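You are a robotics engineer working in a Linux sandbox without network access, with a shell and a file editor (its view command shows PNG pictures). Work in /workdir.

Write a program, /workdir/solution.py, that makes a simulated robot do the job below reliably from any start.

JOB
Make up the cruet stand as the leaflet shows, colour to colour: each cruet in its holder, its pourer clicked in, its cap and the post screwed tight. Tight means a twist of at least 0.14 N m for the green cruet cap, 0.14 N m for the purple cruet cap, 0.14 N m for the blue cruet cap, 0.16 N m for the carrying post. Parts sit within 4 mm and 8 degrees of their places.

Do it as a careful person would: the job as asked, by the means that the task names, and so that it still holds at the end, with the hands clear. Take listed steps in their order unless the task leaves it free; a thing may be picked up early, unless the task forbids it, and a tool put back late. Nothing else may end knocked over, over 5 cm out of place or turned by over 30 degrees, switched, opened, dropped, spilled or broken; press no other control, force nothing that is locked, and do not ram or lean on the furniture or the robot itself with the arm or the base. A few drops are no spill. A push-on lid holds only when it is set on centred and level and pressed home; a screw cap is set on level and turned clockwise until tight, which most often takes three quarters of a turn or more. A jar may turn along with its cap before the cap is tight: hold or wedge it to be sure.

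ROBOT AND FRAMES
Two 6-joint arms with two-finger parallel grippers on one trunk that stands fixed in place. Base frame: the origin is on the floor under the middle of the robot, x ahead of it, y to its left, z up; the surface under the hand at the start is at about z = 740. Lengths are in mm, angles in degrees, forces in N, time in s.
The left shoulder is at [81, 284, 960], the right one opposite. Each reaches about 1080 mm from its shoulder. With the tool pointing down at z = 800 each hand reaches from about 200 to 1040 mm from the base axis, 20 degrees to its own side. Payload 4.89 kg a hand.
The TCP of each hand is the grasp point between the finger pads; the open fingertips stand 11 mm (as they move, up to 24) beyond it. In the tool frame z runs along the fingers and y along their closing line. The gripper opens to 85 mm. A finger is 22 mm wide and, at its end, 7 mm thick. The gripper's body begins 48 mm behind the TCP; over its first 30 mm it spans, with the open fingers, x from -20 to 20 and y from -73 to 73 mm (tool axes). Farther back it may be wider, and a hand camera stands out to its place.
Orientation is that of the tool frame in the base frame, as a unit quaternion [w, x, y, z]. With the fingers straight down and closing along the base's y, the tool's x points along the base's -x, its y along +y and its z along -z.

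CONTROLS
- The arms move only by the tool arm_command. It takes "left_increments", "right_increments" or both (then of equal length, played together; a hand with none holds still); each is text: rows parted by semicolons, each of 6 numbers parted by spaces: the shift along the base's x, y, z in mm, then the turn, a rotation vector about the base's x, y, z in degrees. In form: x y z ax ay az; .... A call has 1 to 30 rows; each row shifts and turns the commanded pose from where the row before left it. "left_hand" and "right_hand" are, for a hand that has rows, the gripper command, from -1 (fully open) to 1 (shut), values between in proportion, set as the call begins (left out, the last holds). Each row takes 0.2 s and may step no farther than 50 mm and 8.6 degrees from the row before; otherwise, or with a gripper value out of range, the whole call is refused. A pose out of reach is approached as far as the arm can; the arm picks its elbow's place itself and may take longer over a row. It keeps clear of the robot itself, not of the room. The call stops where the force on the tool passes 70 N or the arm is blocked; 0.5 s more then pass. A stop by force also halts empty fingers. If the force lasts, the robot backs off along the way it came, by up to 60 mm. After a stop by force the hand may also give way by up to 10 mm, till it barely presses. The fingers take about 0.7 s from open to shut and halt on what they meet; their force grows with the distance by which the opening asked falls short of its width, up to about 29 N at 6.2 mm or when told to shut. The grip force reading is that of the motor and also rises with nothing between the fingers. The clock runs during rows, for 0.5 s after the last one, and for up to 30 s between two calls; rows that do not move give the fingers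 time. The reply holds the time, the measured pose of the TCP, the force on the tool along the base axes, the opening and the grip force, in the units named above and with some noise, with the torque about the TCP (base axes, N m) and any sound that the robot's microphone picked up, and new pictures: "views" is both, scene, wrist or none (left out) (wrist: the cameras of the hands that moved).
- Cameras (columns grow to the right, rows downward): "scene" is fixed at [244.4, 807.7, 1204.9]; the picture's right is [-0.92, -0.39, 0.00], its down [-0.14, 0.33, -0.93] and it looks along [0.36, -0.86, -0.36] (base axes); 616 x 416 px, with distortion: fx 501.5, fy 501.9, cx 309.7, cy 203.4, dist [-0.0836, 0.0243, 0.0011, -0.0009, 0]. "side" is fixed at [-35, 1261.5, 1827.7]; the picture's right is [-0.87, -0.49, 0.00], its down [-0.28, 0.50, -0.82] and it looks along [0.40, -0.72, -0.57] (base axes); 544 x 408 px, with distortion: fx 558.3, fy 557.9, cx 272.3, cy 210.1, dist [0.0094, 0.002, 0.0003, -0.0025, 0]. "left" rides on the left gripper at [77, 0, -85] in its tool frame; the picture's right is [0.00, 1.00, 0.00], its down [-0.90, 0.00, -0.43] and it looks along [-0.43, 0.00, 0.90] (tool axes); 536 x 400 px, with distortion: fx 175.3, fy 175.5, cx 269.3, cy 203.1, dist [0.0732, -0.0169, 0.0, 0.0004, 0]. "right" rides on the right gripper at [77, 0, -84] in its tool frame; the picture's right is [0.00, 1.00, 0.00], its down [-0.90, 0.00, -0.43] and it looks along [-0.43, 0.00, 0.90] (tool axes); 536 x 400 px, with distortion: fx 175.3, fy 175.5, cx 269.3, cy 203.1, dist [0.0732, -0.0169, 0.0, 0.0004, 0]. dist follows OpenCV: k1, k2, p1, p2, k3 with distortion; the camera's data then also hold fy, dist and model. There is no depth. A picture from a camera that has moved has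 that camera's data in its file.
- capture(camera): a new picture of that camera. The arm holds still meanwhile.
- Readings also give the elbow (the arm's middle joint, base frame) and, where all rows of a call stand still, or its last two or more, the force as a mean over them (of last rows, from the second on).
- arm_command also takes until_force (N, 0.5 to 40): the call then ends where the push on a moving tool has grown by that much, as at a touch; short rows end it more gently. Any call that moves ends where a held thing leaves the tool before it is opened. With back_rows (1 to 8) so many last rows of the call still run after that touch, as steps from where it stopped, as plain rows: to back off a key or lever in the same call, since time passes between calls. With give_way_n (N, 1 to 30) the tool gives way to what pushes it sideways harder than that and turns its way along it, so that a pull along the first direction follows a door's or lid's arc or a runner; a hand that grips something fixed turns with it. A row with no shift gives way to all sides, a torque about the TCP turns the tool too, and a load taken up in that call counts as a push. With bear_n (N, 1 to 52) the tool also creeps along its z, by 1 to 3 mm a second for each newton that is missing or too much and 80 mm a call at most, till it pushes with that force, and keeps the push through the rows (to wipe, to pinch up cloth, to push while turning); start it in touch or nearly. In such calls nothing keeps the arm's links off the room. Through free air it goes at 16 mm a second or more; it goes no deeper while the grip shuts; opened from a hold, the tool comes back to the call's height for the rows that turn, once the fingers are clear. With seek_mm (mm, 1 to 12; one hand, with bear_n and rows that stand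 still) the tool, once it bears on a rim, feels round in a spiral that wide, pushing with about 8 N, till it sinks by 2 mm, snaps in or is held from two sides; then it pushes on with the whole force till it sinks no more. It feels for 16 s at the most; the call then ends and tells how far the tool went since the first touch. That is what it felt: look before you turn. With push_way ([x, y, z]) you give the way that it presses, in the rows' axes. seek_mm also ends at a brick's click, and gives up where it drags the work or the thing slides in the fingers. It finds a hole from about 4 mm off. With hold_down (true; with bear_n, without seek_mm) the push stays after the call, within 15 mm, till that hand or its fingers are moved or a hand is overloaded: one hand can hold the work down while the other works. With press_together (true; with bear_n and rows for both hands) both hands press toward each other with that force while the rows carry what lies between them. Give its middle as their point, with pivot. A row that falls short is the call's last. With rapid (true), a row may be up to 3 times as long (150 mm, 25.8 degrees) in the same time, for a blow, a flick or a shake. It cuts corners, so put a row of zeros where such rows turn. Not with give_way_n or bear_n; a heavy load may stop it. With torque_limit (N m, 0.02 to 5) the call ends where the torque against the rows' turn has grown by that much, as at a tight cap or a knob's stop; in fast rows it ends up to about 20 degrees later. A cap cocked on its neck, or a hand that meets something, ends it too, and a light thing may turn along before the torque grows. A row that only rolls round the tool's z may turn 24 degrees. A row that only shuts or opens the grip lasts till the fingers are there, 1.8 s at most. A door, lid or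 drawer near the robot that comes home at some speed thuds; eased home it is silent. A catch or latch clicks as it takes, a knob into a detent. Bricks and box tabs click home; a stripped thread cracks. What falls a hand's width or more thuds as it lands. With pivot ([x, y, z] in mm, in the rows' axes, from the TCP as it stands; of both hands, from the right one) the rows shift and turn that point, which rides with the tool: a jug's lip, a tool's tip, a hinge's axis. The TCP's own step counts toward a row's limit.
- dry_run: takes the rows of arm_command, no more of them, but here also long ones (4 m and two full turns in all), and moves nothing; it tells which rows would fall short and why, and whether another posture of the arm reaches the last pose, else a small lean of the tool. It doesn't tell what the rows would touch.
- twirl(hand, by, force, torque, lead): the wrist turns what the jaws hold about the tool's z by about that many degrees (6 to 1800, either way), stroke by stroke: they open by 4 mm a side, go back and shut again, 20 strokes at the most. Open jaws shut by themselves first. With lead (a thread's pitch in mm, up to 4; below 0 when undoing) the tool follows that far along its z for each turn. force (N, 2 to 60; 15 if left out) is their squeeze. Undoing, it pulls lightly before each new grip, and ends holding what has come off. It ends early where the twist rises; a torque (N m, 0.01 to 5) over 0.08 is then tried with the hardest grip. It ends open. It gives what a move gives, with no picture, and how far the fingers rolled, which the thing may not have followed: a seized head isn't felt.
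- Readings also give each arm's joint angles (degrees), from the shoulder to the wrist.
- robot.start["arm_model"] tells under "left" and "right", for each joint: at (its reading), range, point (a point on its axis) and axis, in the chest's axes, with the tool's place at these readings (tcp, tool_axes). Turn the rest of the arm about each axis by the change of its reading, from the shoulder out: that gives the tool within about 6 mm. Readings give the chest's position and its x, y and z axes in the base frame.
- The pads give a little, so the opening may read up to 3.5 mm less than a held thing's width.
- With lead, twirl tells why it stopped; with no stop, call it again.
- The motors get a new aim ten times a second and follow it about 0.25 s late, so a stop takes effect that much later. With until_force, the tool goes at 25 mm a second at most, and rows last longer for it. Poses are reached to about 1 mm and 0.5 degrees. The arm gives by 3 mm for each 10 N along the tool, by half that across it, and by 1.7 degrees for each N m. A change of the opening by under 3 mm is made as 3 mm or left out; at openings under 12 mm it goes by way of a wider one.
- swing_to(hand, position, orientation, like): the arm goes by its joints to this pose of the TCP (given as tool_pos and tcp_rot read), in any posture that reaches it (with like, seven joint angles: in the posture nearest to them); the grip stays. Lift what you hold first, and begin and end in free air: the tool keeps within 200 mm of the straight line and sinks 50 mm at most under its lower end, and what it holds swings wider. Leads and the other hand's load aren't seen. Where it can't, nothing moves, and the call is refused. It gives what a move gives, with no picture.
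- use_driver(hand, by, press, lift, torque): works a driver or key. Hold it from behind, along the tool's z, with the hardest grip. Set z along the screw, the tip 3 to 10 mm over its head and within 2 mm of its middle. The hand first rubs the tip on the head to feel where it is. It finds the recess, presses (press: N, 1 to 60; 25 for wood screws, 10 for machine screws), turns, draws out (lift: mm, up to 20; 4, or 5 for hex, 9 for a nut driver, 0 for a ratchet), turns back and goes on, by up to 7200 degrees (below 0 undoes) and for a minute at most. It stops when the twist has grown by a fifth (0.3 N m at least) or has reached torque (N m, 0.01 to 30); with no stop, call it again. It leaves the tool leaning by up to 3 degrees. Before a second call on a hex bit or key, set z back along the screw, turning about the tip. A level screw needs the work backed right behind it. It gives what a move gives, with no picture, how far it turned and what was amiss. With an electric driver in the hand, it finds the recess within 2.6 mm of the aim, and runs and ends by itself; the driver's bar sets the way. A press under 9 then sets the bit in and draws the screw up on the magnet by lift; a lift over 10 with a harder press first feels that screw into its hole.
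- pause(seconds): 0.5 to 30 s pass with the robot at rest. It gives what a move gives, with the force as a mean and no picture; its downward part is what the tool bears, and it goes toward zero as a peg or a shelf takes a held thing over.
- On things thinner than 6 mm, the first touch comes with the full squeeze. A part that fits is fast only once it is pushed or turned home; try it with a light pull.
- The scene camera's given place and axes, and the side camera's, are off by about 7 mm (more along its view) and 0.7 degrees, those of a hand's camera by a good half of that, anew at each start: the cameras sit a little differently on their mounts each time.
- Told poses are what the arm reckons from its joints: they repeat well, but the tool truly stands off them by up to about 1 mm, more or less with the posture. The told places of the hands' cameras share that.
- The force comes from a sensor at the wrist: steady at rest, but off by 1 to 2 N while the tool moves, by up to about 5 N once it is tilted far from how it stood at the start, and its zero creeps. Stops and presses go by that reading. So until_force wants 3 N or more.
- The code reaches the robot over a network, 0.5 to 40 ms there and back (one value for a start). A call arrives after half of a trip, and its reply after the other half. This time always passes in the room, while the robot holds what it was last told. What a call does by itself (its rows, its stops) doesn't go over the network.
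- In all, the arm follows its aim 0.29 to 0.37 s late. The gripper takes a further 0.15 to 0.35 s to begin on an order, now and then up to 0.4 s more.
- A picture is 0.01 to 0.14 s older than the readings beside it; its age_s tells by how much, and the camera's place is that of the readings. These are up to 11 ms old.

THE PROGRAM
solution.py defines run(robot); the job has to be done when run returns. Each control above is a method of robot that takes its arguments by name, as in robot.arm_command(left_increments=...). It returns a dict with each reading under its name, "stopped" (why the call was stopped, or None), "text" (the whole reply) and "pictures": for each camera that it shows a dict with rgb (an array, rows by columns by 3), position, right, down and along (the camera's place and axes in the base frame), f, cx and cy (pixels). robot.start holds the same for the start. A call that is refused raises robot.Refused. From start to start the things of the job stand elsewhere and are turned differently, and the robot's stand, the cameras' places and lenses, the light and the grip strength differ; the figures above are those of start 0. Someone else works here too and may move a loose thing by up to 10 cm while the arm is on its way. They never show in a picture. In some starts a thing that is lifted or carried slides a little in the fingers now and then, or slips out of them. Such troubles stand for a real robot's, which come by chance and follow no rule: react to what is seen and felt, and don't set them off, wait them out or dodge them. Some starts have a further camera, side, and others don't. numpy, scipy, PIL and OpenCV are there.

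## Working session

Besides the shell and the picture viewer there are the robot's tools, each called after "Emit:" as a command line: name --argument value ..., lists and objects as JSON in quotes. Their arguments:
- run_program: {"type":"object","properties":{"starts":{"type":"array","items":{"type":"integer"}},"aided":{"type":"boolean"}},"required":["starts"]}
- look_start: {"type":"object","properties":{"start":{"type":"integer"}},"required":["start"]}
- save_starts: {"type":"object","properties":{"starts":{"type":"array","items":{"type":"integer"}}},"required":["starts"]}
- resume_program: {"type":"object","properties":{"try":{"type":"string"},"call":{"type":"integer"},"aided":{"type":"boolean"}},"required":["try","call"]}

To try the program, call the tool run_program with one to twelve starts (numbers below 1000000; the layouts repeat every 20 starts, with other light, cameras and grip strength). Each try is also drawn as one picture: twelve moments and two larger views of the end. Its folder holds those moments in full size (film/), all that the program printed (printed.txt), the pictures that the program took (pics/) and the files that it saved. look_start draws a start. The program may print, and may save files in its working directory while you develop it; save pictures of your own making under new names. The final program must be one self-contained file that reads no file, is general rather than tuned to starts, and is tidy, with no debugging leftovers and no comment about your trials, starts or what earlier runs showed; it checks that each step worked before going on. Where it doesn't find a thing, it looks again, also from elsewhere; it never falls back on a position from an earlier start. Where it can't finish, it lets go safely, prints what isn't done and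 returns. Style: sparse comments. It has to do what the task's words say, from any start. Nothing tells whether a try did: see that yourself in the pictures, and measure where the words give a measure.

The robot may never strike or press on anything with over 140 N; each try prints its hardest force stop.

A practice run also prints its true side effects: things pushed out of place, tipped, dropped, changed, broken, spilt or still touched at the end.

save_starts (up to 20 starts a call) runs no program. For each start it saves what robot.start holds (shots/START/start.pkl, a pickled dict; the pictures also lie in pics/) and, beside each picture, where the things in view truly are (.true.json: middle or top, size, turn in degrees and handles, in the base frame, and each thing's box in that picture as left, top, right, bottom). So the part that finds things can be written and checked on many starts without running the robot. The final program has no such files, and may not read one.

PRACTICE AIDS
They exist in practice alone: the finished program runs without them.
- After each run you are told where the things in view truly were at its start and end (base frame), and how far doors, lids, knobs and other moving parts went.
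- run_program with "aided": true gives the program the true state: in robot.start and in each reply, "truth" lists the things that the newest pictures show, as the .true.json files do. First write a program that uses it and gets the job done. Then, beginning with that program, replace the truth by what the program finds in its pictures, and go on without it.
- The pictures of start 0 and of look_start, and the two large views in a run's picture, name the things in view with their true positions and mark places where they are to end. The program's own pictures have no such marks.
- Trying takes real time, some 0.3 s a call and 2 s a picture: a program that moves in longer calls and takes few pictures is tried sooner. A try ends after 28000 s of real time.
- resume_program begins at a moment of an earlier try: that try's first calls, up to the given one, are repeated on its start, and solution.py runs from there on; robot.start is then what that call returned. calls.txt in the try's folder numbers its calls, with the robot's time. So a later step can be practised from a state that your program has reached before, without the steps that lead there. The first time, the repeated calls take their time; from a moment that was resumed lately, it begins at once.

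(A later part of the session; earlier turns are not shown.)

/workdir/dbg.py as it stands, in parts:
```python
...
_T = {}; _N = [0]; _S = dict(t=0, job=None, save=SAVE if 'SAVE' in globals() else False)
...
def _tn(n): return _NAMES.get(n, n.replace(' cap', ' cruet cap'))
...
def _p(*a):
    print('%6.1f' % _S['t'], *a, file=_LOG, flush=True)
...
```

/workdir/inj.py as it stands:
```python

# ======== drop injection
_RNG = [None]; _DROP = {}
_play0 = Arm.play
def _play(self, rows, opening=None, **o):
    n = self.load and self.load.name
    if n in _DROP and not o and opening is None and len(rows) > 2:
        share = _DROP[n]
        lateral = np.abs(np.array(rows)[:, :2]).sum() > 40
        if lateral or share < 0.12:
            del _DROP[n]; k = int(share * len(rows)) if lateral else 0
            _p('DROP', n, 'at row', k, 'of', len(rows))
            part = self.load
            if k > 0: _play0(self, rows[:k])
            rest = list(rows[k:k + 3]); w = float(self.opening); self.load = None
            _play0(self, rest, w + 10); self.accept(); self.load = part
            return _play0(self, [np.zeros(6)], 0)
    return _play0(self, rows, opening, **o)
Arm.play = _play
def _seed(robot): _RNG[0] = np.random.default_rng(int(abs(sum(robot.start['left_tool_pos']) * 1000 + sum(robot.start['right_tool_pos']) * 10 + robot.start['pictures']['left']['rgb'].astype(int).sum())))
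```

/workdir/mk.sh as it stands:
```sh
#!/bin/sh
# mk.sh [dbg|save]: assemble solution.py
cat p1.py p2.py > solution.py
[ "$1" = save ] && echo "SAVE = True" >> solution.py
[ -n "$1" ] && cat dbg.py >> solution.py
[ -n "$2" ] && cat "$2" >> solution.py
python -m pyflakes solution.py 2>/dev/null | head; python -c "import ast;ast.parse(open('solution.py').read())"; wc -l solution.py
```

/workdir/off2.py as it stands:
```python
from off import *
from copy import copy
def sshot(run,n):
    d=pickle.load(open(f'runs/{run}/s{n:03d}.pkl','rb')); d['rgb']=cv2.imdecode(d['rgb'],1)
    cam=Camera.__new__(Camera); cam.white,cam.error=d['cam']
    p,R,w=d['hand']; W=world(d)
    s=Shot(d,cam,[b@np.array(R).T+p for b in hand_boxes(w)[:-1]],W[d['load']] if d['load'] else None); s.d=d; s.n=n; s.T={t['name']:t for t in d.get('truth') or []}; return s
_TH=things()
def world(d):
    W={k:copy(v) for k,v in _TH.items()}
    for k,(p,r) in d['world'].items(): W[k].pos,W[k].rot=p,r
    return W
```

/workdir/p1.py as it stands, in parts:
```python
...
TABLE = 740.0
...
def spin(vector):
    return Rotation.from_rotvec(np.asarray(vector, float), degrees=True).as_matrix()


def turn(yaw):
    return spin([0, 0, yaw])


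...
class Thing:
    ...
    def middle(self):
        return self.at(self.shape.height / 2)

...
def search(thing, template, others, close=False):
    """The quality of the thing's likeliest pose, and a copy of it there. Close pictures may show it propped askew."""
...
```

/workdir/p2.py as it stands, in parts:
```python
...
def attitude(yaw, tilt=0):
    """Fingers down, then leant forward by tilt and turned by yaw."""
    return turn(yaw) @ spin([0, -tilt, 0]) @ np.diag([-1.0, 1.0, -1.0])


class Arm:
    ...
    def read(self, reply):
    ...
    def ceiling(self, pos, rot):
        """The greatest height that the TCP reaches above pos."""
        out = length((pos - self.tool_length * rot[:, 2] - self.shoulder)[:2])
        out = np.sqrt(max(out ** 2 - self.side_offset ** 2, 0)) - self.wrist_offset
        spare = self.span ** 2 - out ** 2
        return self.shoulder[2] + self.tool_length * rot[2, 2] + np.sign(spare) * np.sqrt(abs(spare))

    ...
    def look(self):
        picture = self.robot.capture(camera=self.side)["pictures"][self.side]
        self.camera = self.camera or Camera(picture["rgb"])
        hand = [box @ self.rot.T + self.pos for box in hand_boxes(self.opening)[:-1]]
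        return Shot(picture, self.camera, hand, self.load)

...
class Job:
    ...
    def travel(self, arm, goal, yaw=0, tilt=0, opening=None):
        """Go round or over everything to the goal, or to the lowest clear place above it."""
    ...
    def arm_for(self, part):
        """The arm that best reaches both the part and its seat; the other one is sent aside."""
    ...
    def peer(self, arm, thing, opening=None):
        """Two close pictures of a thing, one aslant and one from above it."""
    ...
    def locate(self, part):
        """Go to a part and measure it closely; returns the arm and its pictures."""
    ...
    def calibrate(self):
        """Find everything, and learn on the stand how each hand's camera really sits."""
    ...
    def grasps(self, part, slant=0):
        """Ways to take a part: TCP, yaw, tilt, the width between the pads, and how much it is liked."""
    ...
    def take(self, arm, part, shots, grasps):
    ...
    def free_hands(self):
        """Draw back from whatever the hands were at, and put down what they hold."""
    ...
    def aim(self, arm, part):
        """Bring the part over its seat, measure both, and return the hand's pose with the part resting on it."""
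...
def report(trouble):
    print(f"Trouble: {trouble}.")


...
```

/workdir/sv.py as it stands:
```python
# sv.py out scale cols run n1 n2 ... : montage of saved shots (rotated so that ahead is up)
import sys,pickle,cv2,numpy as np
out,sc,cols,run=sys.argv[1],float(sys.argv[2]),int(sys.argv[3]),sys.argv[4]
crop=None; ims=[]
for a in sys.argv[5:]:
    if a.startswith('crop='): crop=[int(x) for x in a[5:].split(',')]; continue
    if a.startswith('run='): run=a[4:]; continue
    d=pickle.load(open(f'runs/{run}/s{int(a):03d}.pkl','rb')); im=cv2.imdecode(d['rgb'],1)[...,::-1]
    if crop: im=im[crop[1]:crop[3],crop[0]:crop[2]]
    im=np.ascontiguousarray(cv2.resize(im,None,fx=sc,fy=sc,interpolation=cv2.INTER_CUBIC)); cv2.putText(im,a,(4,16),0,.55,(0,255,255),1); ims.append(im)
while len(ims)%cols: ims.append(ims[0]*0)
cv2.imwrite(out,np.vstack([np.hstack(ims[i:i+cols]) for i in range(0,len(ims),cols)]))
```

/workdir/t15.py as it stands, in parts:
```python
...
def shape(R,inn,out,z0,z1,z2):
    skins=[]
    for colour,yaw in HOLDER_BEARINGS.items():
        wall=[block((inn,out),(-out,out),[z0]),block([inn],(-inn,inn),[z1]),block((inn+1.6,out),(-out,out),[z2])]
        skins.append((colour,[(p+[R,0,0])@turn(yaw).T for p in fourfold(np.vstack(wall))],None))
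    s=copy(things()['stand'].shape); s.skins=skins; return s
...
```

```bash
cd /workdir && ls runs | tail -8 && awk '/MOUNT green pourer/{f=1} /MOUNT purple pourer/{f=0} f' runs/019_start220/log.txt | grep -v -E "fit (blue|purple|orange|cream|green cap|post)" | cut -c1-170 | head -110
```

```text
019_start220
019_start221
019_start223
019_start225
019_start226
019_start227
019_start232
019_start236
 437.4 MOUNT green pourer call 263
 453.3       fit stand [78, 79] q 0.55 moved [0.9 0.1 0. ] rot [ 0.   0.  -0.1] err [-0.2 -1.4 -0.6] tilt 0/0
 464.0     search green pourer [80, 81] q 0.82 err [-0.8 -1.2 -0.3] tilt 0/0 cpu 0.4
 467.3       fit green pourer [82] q 0.82 moved [0.1 0.1 0.1] rot [0. 0. 0.] err [-0.7 -1.  -0.2] tilt 0/0
 469.8   feel False at [554.4 -98.1 776. ] from goal [ 0.2  0.1 -1.2] F [ 0.5 -0.6  0.3]
 469.8       fit green pourer [83] q 0.82 moved [-0.2  0.2  0.7] rot [0. 0. 0.] err [-0.9 -1.   0.4] tilt 0/0
 469.8       fit green pourer [80, 81, 83] q 0.81 moved [-0.2  0.1  0.5] rot [0. 0. 0.] err [-0.9 -1.   0.2] tilt 0/0
 472.0       fit-held green pourer [84] q 0.76 moved [ 0.1 -0.6  0.2] rot [0. 0. 0.] err [-1.  -0.6 -1. ] tilt 0/0
 472.0   took green pourer right yaw 0 tilt 0 w 22.8 load [ 0.3 -0.1 32.5] call 283
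 473.5 DROP green pourer at row 5 of 17
 476.4    TRUTH green pourer [573.0, -39.0, 900.0] -> [626.0, -43.0, 753.0] 63
 476.4     heard: thud
 479.2 TROUBLE the green pourer left the fingers call 288
 495.4       fit stand [85, 86] q 0.52 moved [-0.6 -0.5  0. ] rot [ 0.   0.  -0.2] err [-0.8 -1.9 -0.6] tilt 0/0
 501.9     search green pourer [87, 88] q 0.65 err [-1.7 -1.8 -1.9] tilt 89/65 cpu 2.1
 520.2       fit stand [89, 90] q 0.58 moved [0.6 0.6 0. ] rot [0.  0.  0.2] err [-0.2 -1.4 -0.6] tilt 0/0
 528.5     search green pourer [91, 92] q 0.64 err [-0.5 -0.2 -2.7] tilt 128/65 cpu 1.9
 536.6       fit green pourer [93] q 0.64 moved [-0.1 -1.2 -0.1] rot [0. 0. 0.] err [-0.6 -1.4 -2.9] tilt 128/65
 540.7   feel True at [626. -43. 777.] from goal [0.9 0.1 9.9] F [ 0.7 -0.2  0.4]
 540.7 TROUBLE the fingers met something at the green pourer call 319
 550.5     search green pourer [94, 95] q 0.66 err [ 0.3 -0.3 -5.7] tilt 128/65 cpu 0.4
 558.0       fit green pourer [96] q 0.46 moved [-0.3 -0.6 -0. ] rot [0. 0. 0.] err [ 0.  -0.9 -5.7] tilt 128/65
 562.6   feel False at [626.8 -37.  763.3] from goal [-0.5 -0.6 -0.9] F [0.6 0.1 0. ]
 562.6       fit green pourer [97] q 0.00 moved [0. 0. 0.] rot [0. 0. 0.] err [ 0.3 -0.3 -5.7] tilt 128/65
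 562.6 TROUBLE the green pourer is no longer where it was call 332
 573.2     search green pourer [98, 99] q 0.65 err [-1.   1.3  0.9] tilt 0/65 cpu 2.0
 582.3       fit green pourer [100] q 0.70 moved [ 0.4 -0.9 -0.1] rot [0. 0. 0.] err [-0.6  0.4  0.9] tilt 0/65
 584.8   feel True at [624.4 -44.2 775.8] from goal [-0.6 -1.5  2.4] F [ 0.7 -0.4  0.1]
 585.8       fit green pourer [101] q 0.62 moved [ 0.5 -0.9 -0.2] rot [0. 0. 0.] err [-0.5  0.3  0.7] tilt 0/65
 585.8       fit green pourer [98, 99, 101] q 0.63 moved [ 0.4 -0.3 -0.8] rot [0. 0. 0.] err [-0.6  1.   0.1] tilt 0/65
 587.3    TRUTH green cruet cap [650.0, -165.0, 764.0] -> [646.0, -163.0, 764.0] 0
 587.3    TRUTH blue cruet cap [650.0, -97.0, 764.0] -> [645.0, -95.0, 764.0] 0
 587.3    TRUTH orange tray [605.0, -165.0, 747.0] -> [601.0, -164.0, 747.0] 0
 587.3       fit-held green pourer [102] q 0.00 moved [0. 0. 0.] rot [0. 0. 0.] err [-0.1  0.1  0.1] tilt 0/62
 587.3   took green pourer right yaw 75 tilt 0 w 22.1 load [-0.9  0.  39.8] call 347
 592.9       fit-held green pourer [103] q 0.57 moved [-0.  -0.   0.5] rot [0. 0. 0.] err [-0.2  0.9  0.2] tilt 0/62
 592.9       fit-held green pourer [103] q 0.57 moved [-0.  -0.   0.5] rot [0. 0. 0.] err [-0.2  0.9  0.1] tilt 0/62
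 592.9       fit-held green pourer [103] q 0.59 moved [ 0.7  0.  -0.8] rot [-0.   0.3  0. ] err [-0.7  0.6  1.4] tilt 0/62
 592.9       fit stand [103] q 0.67 moved [ 0.2 -0.1  0. ] rot [ 0.   0.  -0.3] err [-0.1 -1.4 -0.6] tilt 0/0
 592.9   aim [623.  124.3 900.7] yaw 30 tilt 0 load err [-0.2  0.9  0.2] tilt 0/62 base err [-1.3 -1.2 -0.1] tilt 0/0
 597.3   feel True at [623.6 124.6 905.1] from goal [ 0.9  0.2 20.4] F [ 0.2 -0.9  1.3]
 602.1   feel True at [624.1 125.  910.8] from goal [-0.2 -0.1 16.6] F [ 0.4 -0.4  0.6]
 602.1 TROUBLE the green pourer is not in the neck call 356
 619.1       fit stand [104, 105] q 0.54 moved [-0.6 -0.4  0. ] rot [ 0.   0.  -0.3] err [-0.8 -1.8 -0.6] tilt 0/0
 625.0     search green pourer [106, 107] q 0.71 err [-0.6 -0.3  0.9] tilt 0/69 cpu 0.2
 628.1       fit green pourer [108] q 0.72 moved [ 0.2 -0.   0.1] rot [0. 0. 0.] err [-0.4 -0.3  1. ] tilt 0/69
 630.6   feel False at [622.  122.8 899. ] from goal [ 0.6 -0.9 -0.4] F [ 0.   0.5 -0.5]
 630.6       fit green pourer [109] q 0.64 moved [-0.1 -0.2 -0.1] rot [0. 0. 0.] err [-0.7 -0.5  0.8] tilt 0/69
 630.6       fit green pourer [106, 107, 109] q 0.68 moved [-0.1 -0.1 -0.1] rot [0. 0. 0.] err [-0.7 -0.4  0.8] tilt 0/69
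 632.6       fit-held green pourer [110] q 0.74 moved [-0.3 -0.5 -0.4] rot [0. 0. 0.] err [-0.4 -0.7  1.2] tilt 0/70
 632.6   took green pourer left yaw 0 tilt 0 w 24.4 load [ 0.8  0.1 33.7] call 377
 635.7       fit-held green pourer [111] q 0.67 moved [ 0.   0.  -0.1] rot [0. 0. 0.] err [-0.3 -0.6  1.4] tilt 0/70
 635.7       fit-held green pourer [111] q 0.67 moved [-0.  -0.  -0.1] rot [0. 0. 0.] err [-0.3 -0.6  1.5] tilt 0/70
 635.7       fit-held green pourer [111] q 0.78 moved [-0.7  0.   0.9] rot [-0.  -1.8 -0. ] err [ 0.3 -0.3  0.4] tilt 1/70
 635.7       fit stand [111] q 0.63 moved [ 0.1 -0.1  0. ] rot [ 0.   0.  -0.2] err [-0.7 -1.9 -0.6] tilt 0/0
 635.7   aim [624.  124.8 894.1] yaw 30 tilt 0 load err [-0.8 -0.3  0.9] tilt 0/70 base err [-1.6 -1.5 -0.1] tilt 0/0
 640.2   feel True at [624.3 123.8 898.4] from goal [ 0.  -1.8 20.3] F [ 0.  -0.8  1.3]
 641.4    TRUTH green pourer [625.0, 124.0, 878.0] -> [623.0, 123.0, 878.0] 84
 645.0   feel True at [624.5 124.1 909.9] from goal [ 0.7  0.5 15.7] F [ 0.8 -0.2  1.4]
 645.0 TROUBLE the green pourer is not in the neck call 386
 652.8     search green pourer [112, 113] q 0.59 err [-0.1  1.   2.9] tilt 0/86 cpu 1.3
 656.3       fit green pourer [114] q 0.55 moved [-0.1  0.3 -0. ] rot [0. 0. 0.] err [-0.3  1.3  2.9] tilt 0/86
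 658.8   feel False at [622.2 124.  900.4] from goal [-0.6  0.1  0. ] F [ 0.5 -0.1  0.8]
 658.8       fit green pourer [115] q 0.52 moved [-0.4  0.7  0.1] rot [0. 0. 0.] err [-0.6  1.7  3. ] tilt 0/86
 658.8       fit green pourer [112, 113, 115] q 0.55 moved [-0.1  0.1 -0.3] rot [0. 0. 0.] err [-0.2  1.1  2.6] tilt 0/86
 661.0    TRUTH green pourer [623.0, 123.0, 878.0] -> [623.0, 124.0, 877.0] 91
 661.0       fit-held green pourer [116] q 0.60 moved [ 0.4 -0.8  0.9] rot [0. 0. 0.] err [-0.6 -1.   2.7] tilt 0/91
 661.0   took green pourer left yaw 0 tilt 0 w 22.1 load [-0.7  0.1 36.9] call 400
 662.1     stopped: stopped in row 3 (left hand): the held thing left the tool; the commanded pose is now the measured one
 663.4 TROUBLE the green pourer left the fingers call 402
 671.3     search green pourer [117, 118] q 0.61 err [0.8 0.4 1.1] tilt 0/94 cpu 1.4
 676.3   feel True at [624.5 124.2 908.4] from goal [ 0.7 -0.2  6.2] F [0.9 0.  1.5]
 676.3 TROUBLE the left hand met something on its way down call 411
 683.7     search green pourer [119, 120] q 0.64 err [0.5 0.1 1.6] tilt 0/95 cpu 1.3
 688.9   feel True at [624.2 124.5 908.4] from goal [0.6 0.4 6.2] F [0.8 0.  2. ]
 688.9 TROUBLE the left hand met something on its way down call 420
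 696.2     search green pourer [121, 122] q 0.63 err [1.1 0.3 1. ] tilt 0/94 cpu 1.2
 701.1   feel True at [625.1 124.1 908.4] from goal [ 0.9 -0.1  6.2] F [ 0.7 -0.3  1.4]
 701.1 TROUBLE the left hand met something on its way down call 429
 708.5     search green pourer [123, 124] q 0.63 err [1.4 0.5 0.7] tilt 0/94 cpu 1.2
 713.5   feel True at [625.1 124.6 908.4] from goal [0.6 0.1 6.2] F [ 1.  -0.7  1.8]
 713.5 TROUBLE the left hand met something on its way down call 438
 720.8     search green pourer [125, 126] q 0.62 err [0.9 0.3 0.8] tilt 0/94 cpu 1.2
 725.9   feel True at [624.7 124.4 908.3] from goal [0.7 0.1 6.1] F [ 0.2 -0.6  2.1]
 725.9 TROUBLE the left hand met something on its way down call 447
 733.3     search green pourer [127, 128] q 0.63 err [1.1 0.4 1.2] tilt 0/94 cpu 1.3
 738.4   feel True at [624.4 124.2 908.4] from goal [ 0.2 -0.2  6.2] F [0.7 1.  2.8]
 738.4 TROUBLE the left hand met something on its way down call 456
```

```bash
cd /workdir && for r in 008 009 010 011 012 013 014 016 018; do for d in runs/${r}_*; do f=$d/log.txt; [ -f $f ] || f=$d/printed.txt; n=$(grep -c -E "left the fingers|slid down|left the tool" $f); [ $n -gt 0 ] && echo "$d: $(grep -h -E 'left the fingers|slid down' $f | sed 's/.*TROUBLE//; s/call.*//' | tr '\n' ';')"; done; done; ls -d runs/0{08,09,10,11,12,14,16,18}_* | wc -l; python - <<'E'
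import re,glob,numpy as np,collections
Q=collections.defaultdict(list)
for d in sorted(glob.glob('runs/01[468]_*')):
    L=open(d+'/log.txt').read().splitlines()
    for i in range(len(L)-2):
        m=[re.search(r'fit-held (.*?) (\[\d+\]) q ([\d.]+).*tilt (\d+)/(\d+)',l) for l in L[i:i+3]]
        if all(m) and len({x.group(2) for x in m})==1:
            Q[m[0].group(1),int(m[0].group(5))>45].append((max(float(x.group(3)) for x in m),d[-3:]+m[0].group(2)))
for k,v in sorted(Q.items()): v.sort(); print(k,len(v),v[:4],'med',v[len(v)//2][0])
E
```

```text
runs/012_start102:  the blue pourer left the fingers ;
runs/012_start107: 
runs/012_start108: 
runs/012_start110: 
runs/012_start83: 
runs/012_start85:  the green cruet left the fingers ;
runs/014_start115:  the green cruet left the fingers ;
runs/016_start162:  the blue pourer left the fingers ; the blue pourer left the fingers ; the blue pourer left the fingers ;
76
('blue cap', False) 36 [(0.28, '129[81]'), (0.31, '214[83]'), (0.37, '165[79]'), (0.38, '119[79]')] med 0.57
('blue cap', True) 1 [(0.86, '162[137]')] med 0.86
('blue cruet', False) 37 [(0.69, '167[18]'), (0.71, '165[18]'), (0.71, '209[34]'), (0.72, '115[18]')] med 0.78
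('blue pourer', False) 36 [(0.66, '119[71]'), (0.66, '162[122]'), (0.72, '204[76]'), (0.76, '213[73]')] med 0.92
('blue pourer', True) 36 [(0.64, '217[65]'), (0.66, '204[70]'), (0.67, '167[65]'), (0.69, '165[65]')] med 0.93
('green cap', False) 37 [(0.34, '160[91]'), (0.35, '202[96]'), (0.39, '119[87]'), (0.4, '219[87]')] med 0.59
('green cruet', False) 36 [(0.65, '168[34]'), (0.66, '218[34]'), (0.67, '204[39]'), (0.68, '127[34]')] med 0.71
('green pourer', False) 36 [(0.55, '162[44]'), (0.57, '175[44]'), (0.63, '182[44]'), (0.65, '130[44]')] med 0.86
('post', False) 37 [(0.36, '115[266]'), (0.48, '215[106]'), (0.49, '164[114]'), (0.51, '117[106]')] med 0.6
('purple cap', False) 36 [(0.47, '126[95]'), (0.5, '175[95]'), (0.5, '213[97]'), (0.52, '121[95]')] med 0.6
('purple cruet', False) 36 [(0.65, '130[26]'), (0.66, '169[18]'), (0.68, '128[29]'), (0.68, '165[26]')] med 0.71
('purple pourer', False) 36 [(0.51, '121[52]'), (0.66, '117[53]'), (0.69, '126[52]'), (0.71, '130[52]')] med 0.91
```

```bash
cd /workdir && for s in 227 232 236; do echo "=== $s"; awk '/DROP blue cruet/{f=1} f' runs/019_start$s/log.txt | grep -v -E "fit (green|purple|orange|cream|post|stand|blue cap|blue pourer)" | cut -c1-150 | head -16; done; echo == 223;  awk '/DROP green cruet/{f=1} f' runs/019_start223/log.txt | grep -v -E "fit (blue|purple|orange|cream|post|stand|green cap|green pourer)" | cut -c1-150 | head -40
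```

```text
=== 227
 100.5 DROP blue cruet at row 5 of 14
 103.3    TRUTH vinegar cruet [658.0, 66.0, 845.0] -> [725.0, 59.0, 769.0] 90
 103.3    TRUTH leaflet [863.0, -98.0, 873.0] -> [869.0, -98.0, 873.0] 0
 105.9 TROUBLE the blue cruet left the fingers call 58
 112.0     search blue cruet [18, 19] q 0.23 err [ -8.  -11.7  11.2] tilt 89/90 cpu 2.3
 119.8     search blue cruet [20, 21] q 0.25 err [ -2.3 -11.6   3.8] tilt 92/90 cpu 2.4
 141.1     search blue cruet [22, 23, 24, 25] q 0.40 err [  0.9 -10.6   3.3] tilt 89/90 cpu 0.6
 161.6     search blue cruet [26, 27] q 0.33 err [ 3.1 -7.6 -1.9] tilt 89/90 cpu 2.3
 169.4     search blue cruet [28, 29] q 0.34 err [ 2.8 -7.8 -1.5] tilt 89/90 cpu 2.4
 192.1     search blue cruet [30, 31, 32, 33] q 0.20 err [-112.1   -2.3   27.2] tilt 0/90 cpu 0.6
 221.1     search blue cruet [30, 31, 32, 33, 34, 35, 36, 37] q 0.43 err [ 2.1 -7.5  0.4] tilt 89/90 cpu 0.6
 240.9     off [-1.5  2.7  0.1] at [725.6  54.2 847. ]
 244.3     search blue cruet [38, 39] q 0.34 err [ 2.5 -7.9 -0.9] tilt 89/90 cpu 2.4
 252.2     search blue cruet [40, 41] q 0.33 err [ 3.1 -7.6 -1.9] tilt 89/90 cpu 2.4
 274.3     search blue cruet [42, 43, 44, 45] q 0.33 err [  0.8 -10.1   0.5] tilt 89/90 cpu 0.7
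 276.0     off [-2.3 -1.   0.2] at [ 557.7 -131.  1050.2]
=== 232
 101.7 DROP blue cruet at row 4 of 15
 104.4    TRUTH vinegar cruet [664.0, 134.0, 844.0] -> [684.0, 79.0, 778.0] 76
 107.0 TROUBLE the blue cruet left the fingers call 58
 113.2     search blue cruet [18, 19] q 0.33 err [ 6.1 14.2 -5.2] tilt 89/76 cpu 2.5
 121.3     search blue cruet [20, 21] q 0.33 err [1.4 0.2 1. ] tilt 74/76 cpu 2.5
 142.3     search blue cruet [22, 23, 24, 25] q 0.30 err [ 5.4  9.3 -5.5] tilt 89/76 cpu 0.7
 167.0     search blue cruet [22, 23, 24, 25, 26, 27, 28, 29] q 0.33 err [ 4.4  3.4 -1.9] tilt 89/76 cpu 0.7
 186.9     search blue cruet [30, 31] q 0.25 err [ 4.9  5.2 -1.6] tilt 89/76 cpu 2.5
 195.0     search blue cruet [32, 33] q 0.25 err [ 4.7  5.1 -1.4] tilt 89/76 cpu 2.5
 222.8     off [-2.6 -1.2 -0.1] at [ 697.4 -101.2 1009.9]
 225.1     search blue cruet [34, 35, 36, 37] q 0.42 err [ 3.7 17.5 -8.9] tilt 89/76 cpu 0.4
 245.6     search blue cruet [38, 39] q 0.29 err [ 5.3 13.9 -3.1] tilt 89/76 cpu 2.6
 253.7     search blue cruet [40, 41] q 0.29 err [ 5.2 14.  -2.7] tilt 89/76 cpu 2.6
 275.8     search blue cruet [42, 43, 44, 45] q 0.28 err [-2.8 14.9 -1.9] tilt 89/76 cpu 0.7
 299.1     search blue cruet [42, 43, 44, 45, 46, 47, 48, 49] q 0.35 err [ 4.3  5.5 -1.1] tilt 89/76 cpu 0.7
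 316.6     off [-1.   2.3 -0.6] at [672.3  36.8 853.8]
=== 236
 194.8 DROP blue cruet at row 8 of 17
 198.2    TRUTH vinegar cruet [700.0, 110.0, 857.0] -> [670.0, 68.0, 781.0] 81
 201.1 TROUBLE the blue cruet left the fingers call 132
 207.2     search blue cruet [41, 42] q 0.46 err [-1.7 -1.7  4.3] tilt 79/81 cpu 2.4
 214.7       fit blue cruet [43] q 0.53 moved [ 2.5 -0.2 -0.1] rot [ 0.  -0.   0.3] err [ 0.8 -1.8  4.2] tilt 79/81
 219.0   feel True at [670.5  75.2 815.8] from goal [ 0.2  0.6 19.1] F [ 0.3 -0.2  0.3]
 219.0 TROUBLE the fingers met something at the blue cruet call 143
 228.1     search blue cruet [44, 45] q 0.51 err [ 0.  -0.7  2.4] tilt 79/81 cpu 2.8
 235.2       fit blue cruet [46] q 0.52 moved [ 1.2 -0.7  0.5] rot [-0.   0.  -0.1] err [ 1.2 -1.4  2.9] tilt 79/81
 239.5   feel True at [672.4  76.6 815.4] from goal [ 0.4  1.1 20.6] F [-0.6  0.7  1.5]
 239.5 TROUBLE the fingers met something at the blue cruet call 155
 248.7     search blue cruet [47, 48] q 0.49 err [ 0.  -0.7  2.1] tilt 79/81 cpu 2.7
 255.7       fit blue cruet [49] q 0.56 moved [ 1.2 -0.5  0.6] rot [ 0.   0.  -0.2] err [ 1.2 -1.2  2.7] tilt 79/81
 259.9   feel True at [673.   75.1 816.2] from goal [ 1.  -0.5 21.7] F [-1.8  0.8  1.8]
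 259.9 TROUBLE the fingers met something at the blue cruet call 167
 269.3     search blue cruet [50, 51] q 0.49 err [ 0.4 -0.4  1.9] tilt 79/81 cpu 2.8
== 223
 210.6 DROP green cruet at row 5 of 11
 213.5    TRUTH light soy cruet [570.0, 114.0, 859.0] -> [568.0, 87.0, 790.0] 58
 216.5 TROUBLE the green cruet left the fingers call 131
 223.1     search green cruet [39, 40] q 0.35 err [-3.5  6.9 -3.7] tilt 121/58 cpu 2.7
 231.6     search green cruet [41, 42] q 0.36 err [-2.1  8.2 -6.7] tilt 121/58 cpu 2.8
 253.6     search green cruet [43, 44, 45, 46] q 0.20 err [  9.5 -43.6  13.1] tilt 0/58 cpu 0.8
 279.0     search green cruet [43, 44, 45, 46, 47, 48, 49, 50] q 0.14 err [ 203.8 -207.2  -24.9] tilt 89/58 cpu 0.9
 295.5     off [-1.4  2.1 -0.5] at [ 698.6  102.1 1049.5]
 311.5     search green cruet [43, 44, 45, 46, 47, 48, 49, 50, 51, 52, 53, 54] q 0.17 err [ 26.5 -59.6   5. ] tilt 0/58 cpu 0.8
 335.0     search green cruet [43, 44, 45, 46, 47, 48, 49, 50, 51, 52, 53, 54, 55, 56, 57, 58] q 0.22 err [ -3.8  18.4 -14.9] tilt 89/58 cpu 0.8
 354.6     search green cruet [59, 60] q 0.35 err [-3.   7.3 -4.5] tilt 121/58 cpu 3.3
 363.8     search green cruet [61, 62] q 0.34 err [-3.3  7.  -4.3] tilt 121/58 cpu 3.4
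 386.7     off [-2.6  0.1 -0.6] at [ 637.4  -59.9 1009.4]
 389.1     search green cruet [63, 64, 65, 66] q 0.24 err [  6.9 -44.8  14.9] tilt 0/58 cpu 0.8
 414.5     search green cruet [63, 64, 65, 66, 67, 68, 69, 70] q 0.22 err [ -3.9  18.4 -12.9] tilt 89/58 cpu 1.0
 444.8     search green cruet [63, 64, 65, 66, 67, 68, 69, 70, 71, 72, 73, 74] q 0.20 err [ -4.2  18.4 -13.2] tilt 89/58 cpu 0.9
 468.3     search green cruet [63, 64, 65, 66, 67, 68, 69, 70, 71, 72, 73, 74, 75, 76, 77, 78] q 0.24 err [ -4.   18.3 -14.3] tilt 89/58 cpu 0.9
 487.8     search green cruet [79, 80] q 0.35 err [-2.8  7.2 -4.5] tilt 121/58 cpu 3.7
 497.3     search green cruet [81, 82] q 0.35 err [-2.7  6.9 -5.9] tilt 121/58 cpu 3.7
 520.5     search green cruet [83, 84, 85, 86] q 0.21 err [  9.1 -43.   11.2] tilt 0/58 cpu 0.8
 540.0     off [-0.4 -2.6  0. ] at [ 459.6 -382.6 1050. ]
 548.3     search green cruet [83, 84, 85, 86, 87, 88, 89, 90] q 0.18 err [ -4.1  18.3 -12.7] tilt 89/58 cpu 1.0
 563.7     off [-1.5  2.  -0.4] at [ 698.5  102.  1009.6]
 581.0     search green cruet [83, 84, 85, 86, 87, 88, 89, 90, 91, 92, 93, 94] q 0.19 err [ -4.2  18.3 -13. ] tilt 89/58 cpu 0.9
 604.6     search green cruet [83, 84, 85, 86, 87, 88, 89, 90, 91, 92, 93, 94, 95, 96, 97, 98] q 0.22 err [ -4.   18.4 -14.6] tilt 89/58 cpu 1.0
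 624.4     search green cruet [99, 100] q 0.34 err [-3.3  7.1 -4.3] tilt 121/58 cpu 3.6
 624.4 TROUBLE the green cruet can't be made out call 355
 636.2     search green cruet [101, 102] q 0.34 err [-4.   7.  -5.1] tilt 121/58 cpu 3.7
 645.7     search green cruet [103, 104] q 0.36 err [-2.7  7.3 -5.2] tilt 121/58 cpu 3.4
 668.6     search green cruet [105, 106, 107, 108] q 0.23 err [  5.  -42.9  13.9] tilt 0/58 cpu 0.8
 694.0     search green cruet [105, 106, 107, 108, 109, 110, 111, 112] q 0.21 err [ -4.   18.4 -12.7] tilt 89/58 cpu 0.9
 724.3     search green cruet [105, 106, 107, 108, 109, 110, 111, 112, 113, 114, 115, 116] q 0.21 err [ -4.3  18.3 -13.3] tilt 89/58 cpu 0.8
 726.5     off [-1.8 -2.  -0.4] at [ 698.2 -102.  1049.6]
 750.1     search green cruet [105, 106, 107, 108, 109, 110, 111, 112, 113, 114, 115, 116, 117, 118, 119, 120] q 0.13 err [ 27.6 -18.    3.1] tilt 0/5
 750.1 TROUBLE the green cruet is nowhere to be seen call 426
 766.9     off [-0.9  2.1 -1.5] at [ 429.1  382.1 1048.5]
 776.6     search green cruet [121, 122, 123, 124] q 0.19 err [  8.8 -42.6  10.7] tilt 0/58 cpu 0.8
 802.1     search green cruet [121, 122, 123, 124, 125, 126, 127, 128] q 0.13 err [226.2 -36.8 -25.2] tilt 89/58 cpu 0.8
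 832.2     search green cruet [121, 122, 123, 124, 125, 126, 127, 128, 129, 130, 131, 132] q 0.19 err [ -4.4  18.2 -13.2] tilt 89/58 cpu 0.8
 855.6     search green cruet [121, 122, 123, 124, 125, 126, 127, 128, 129, 130, 131, 132, 133, 134, 135, 136] q 0.12 err [ 192.8 -207.4  -23.6] tilt 
```

```bash
cd /workdir && python sv.py v/a.png 1.0 4 019_start227 crop=70,20,470,330 26 27 run=019_start232 20 21 run=019_start236 44 45 run=019_start223 41 42
```

```text
(no output)
```

View /workdir/v/a.png

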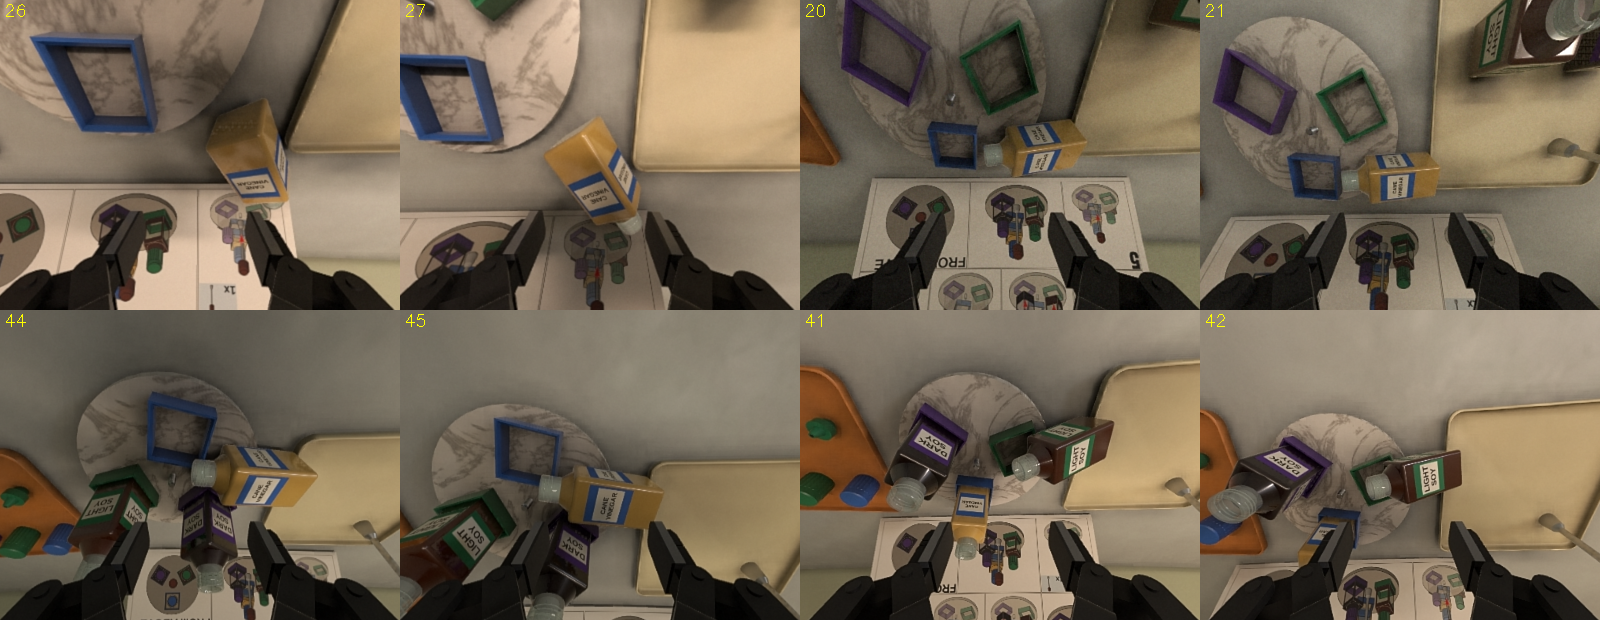

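```bash
cd /workdir && cat ds.py; cat t20.py | head -30
```

```text
def _truth_pose(part):
    r = _T.get(_tn(part.name))
    if r is None: return
    part.rot = turn(r['yaw'] + 180) @ spin([0, r['tilt'], 0]) if r['tilt'] > 5 else turn(r['yaw'] + 90)
    part.pos = np.array(r['centre']) - part.rot[:, 2] * part.shape.height / 2
def _assemble(self):
    rng = _RNG[0]
    self.calibrate()
    order = sorted(self.cruets, key=lambda part: self.arms[0].ceiling(part.place, attitude(0)))
    bad = rng.integers(3)
    good = [c for i, c in enumerate(order) if i != bad]
    for c in good: self.mount(c)
    todo = [self.caps[0], self.pourers[1], self.caps[1], self.pourers[2], self.caps[2], self.post, order[bad]]
    for part in todo:
        try:
            if part is not self.post and part is not order[bad]:
                base = good[rng.integers(2)]
                part.base = base
                if part.pitch: part.seat = 98.3 * UP
            arm, shots = self.locate(part)
            if part.lean > 45: continue
            self.take(arm, part, shots, self.grasps(part))
            _DROP[part.name] = rng.uniform(0, 0.8)
            self.aim(arm, part)
            self.free_hands(); continue
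        except Trouble as t:
            report(t)
        try:
            self.free_hands()
            arm = self.arm_for(part); a = self.peer(arm, part, min(part.shape.width + 24, 70))
            _truth_pose(part)
            if part.pos[2] < 700: _p('SAMPLE', part.name, 'FLOOR'); part.pos = None; continue
            arm = self.arm_for(part); b = self.peer(arm, part, min(part.shape.width + 24, 70))
            _truth_pose(part)
            _p('SAMPLE', part.name, [s.n for s in a + b], _T[_tn(part.name)]['centre'], _T[_tn(part.name)]['yaw'], _T[_tn(part.name)]['tilt'])
        except Trouble as t:
            report(t)
Job.assemble = _assemble
_run1 = run
def run(robot): _seed(robot); _run1(robot)
from off2 import *
def true_thing(W,name,T):
    t=copy(W[name]); r=T[tname(name)]
    t.rot=turn(r['yaw']+180)@spin([0,r['tilt'],0]) if r['tilt']>5 else turn(r['yaw']+90)
    t.pos=np.array(r['centre'])-t.rot[:,2]*t.shape.height/2
    return t
if __name__=='__main__':
    rows=[]
    for run,ns in (('015_start142',(2,3,9,12,26)),('015_start149',(2,4,9,12,14)),('014_start121',(2,4,9,13,14))):
        for n in ns:
            s=sshot(run,n)
            if 'vinegar cruet' not in s.T: rows.append(np.zeros((10,10,3),np.uint8)); continue
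            t=true_thing(world(s.d),'blue cruet',s.T); c=s.project(t.middle[None])[0].astype(int)
            x0,y0=max(c[0]-35,0),max(c[1]-35,0); sl=np.s_[y0:y0+70,x0:x0+70]
            im=np.clip(s.image[sl][...,::-1]*170,0,255).astype(np.uint8)
            ti=(np.dstack([s.tint('blue')[sl],s.tint('white')[sl]*.5,s.tint('amber')[sl]])*255).astype(np.uint8)
            rows.append(cv2.resize(np.vstack([im[::-1,::-1],ti[::-1,::-1]]),None,fx=3,fy=3,interpolation=cv2.INTER_NEAREST))
    tile(rows,8,'v/a.png')
```

```bash
cd /workdir && cat inj.py > v/ds2.py && cat >> v/ds2.py <<'E'
def _truth_pose(part):
    r = _T.get(_tn(part.name))
    part.rot = turn(r['yaw'] + 180) @ spin([0, r['tilt'], 0]) if r['tilt'] > 5 else turn(r['yaw'] + 90)
    part.pos = np.array(r['centre']) - part.rot[:, 2] * part.shape.height / 2
    return r
def _assemble(self):
    rng = _RNG[0]
    self.calibrate()
    order = sorted(self.cruets, key=lambda part: self.arms[0].ceiling(part.place, attitude(0)))
    for part in [self.pourers[1], self.pourers[2], self.caps[rng.integers(3)], self.post, *order]:
      for again in range(3 if part in order else 1):
        try:
            arm, shots = self.locate(part)
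            if part.lean > 45: break
            self.take(arm, part, shots, self.grasps(part))
            _DROP[part.name] = rng.uniform(0.3, 0.75) if part in order else rng.uniform(0.05, 0.45)
            if part.base is self.stand: self.aim(arm, part)
            else: self.travel(arm, self.stand.pos + [0, -30, 160])
            self.free_hands(); _DROP.clear(); break
        except Trouble as t:
            report(t)
        _DROP.clear()
        try:
            self.free_hands()
            self.travel(arm, np.r_[arm.pos[:2], TABLE + 230], 0, 0, 70); arm.look()
            r = _truth_pose(part)
            if part.pos[2] < 700: _p('SAMPLE', part.name, 'FLOOR'); part.pos = None; break
            if r['tilt'] < 5 and part in order: continue
            part.pos = part.pos + [*rng.normal(0, 6, 2), 0]
            arm = self.arm_for(part); b = self.peer(arm, part, min(part.shape.width + 24, 70))
            top = np.r_[part.middle[:2], part.top]
            for yaw in (80, -80):
                self.travel(arm, top + turn(yaw) @ [-15, 0, 55], yaw, 20); b.append(arm.look())
            r = _truth_pose(part)
            _p('SAMPLE', part.name, [s.n for s in b], r['centre'], r['yaw'], r['tilt'])
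        except Trouble as t:
            report(t)
        break
Job.assemble = _assemble
_run1 = run
def run(robot): _seed(robot); _run1(robot)
E
./mk.sh save v/ds2.py
```

```text
1378 solution.py
```

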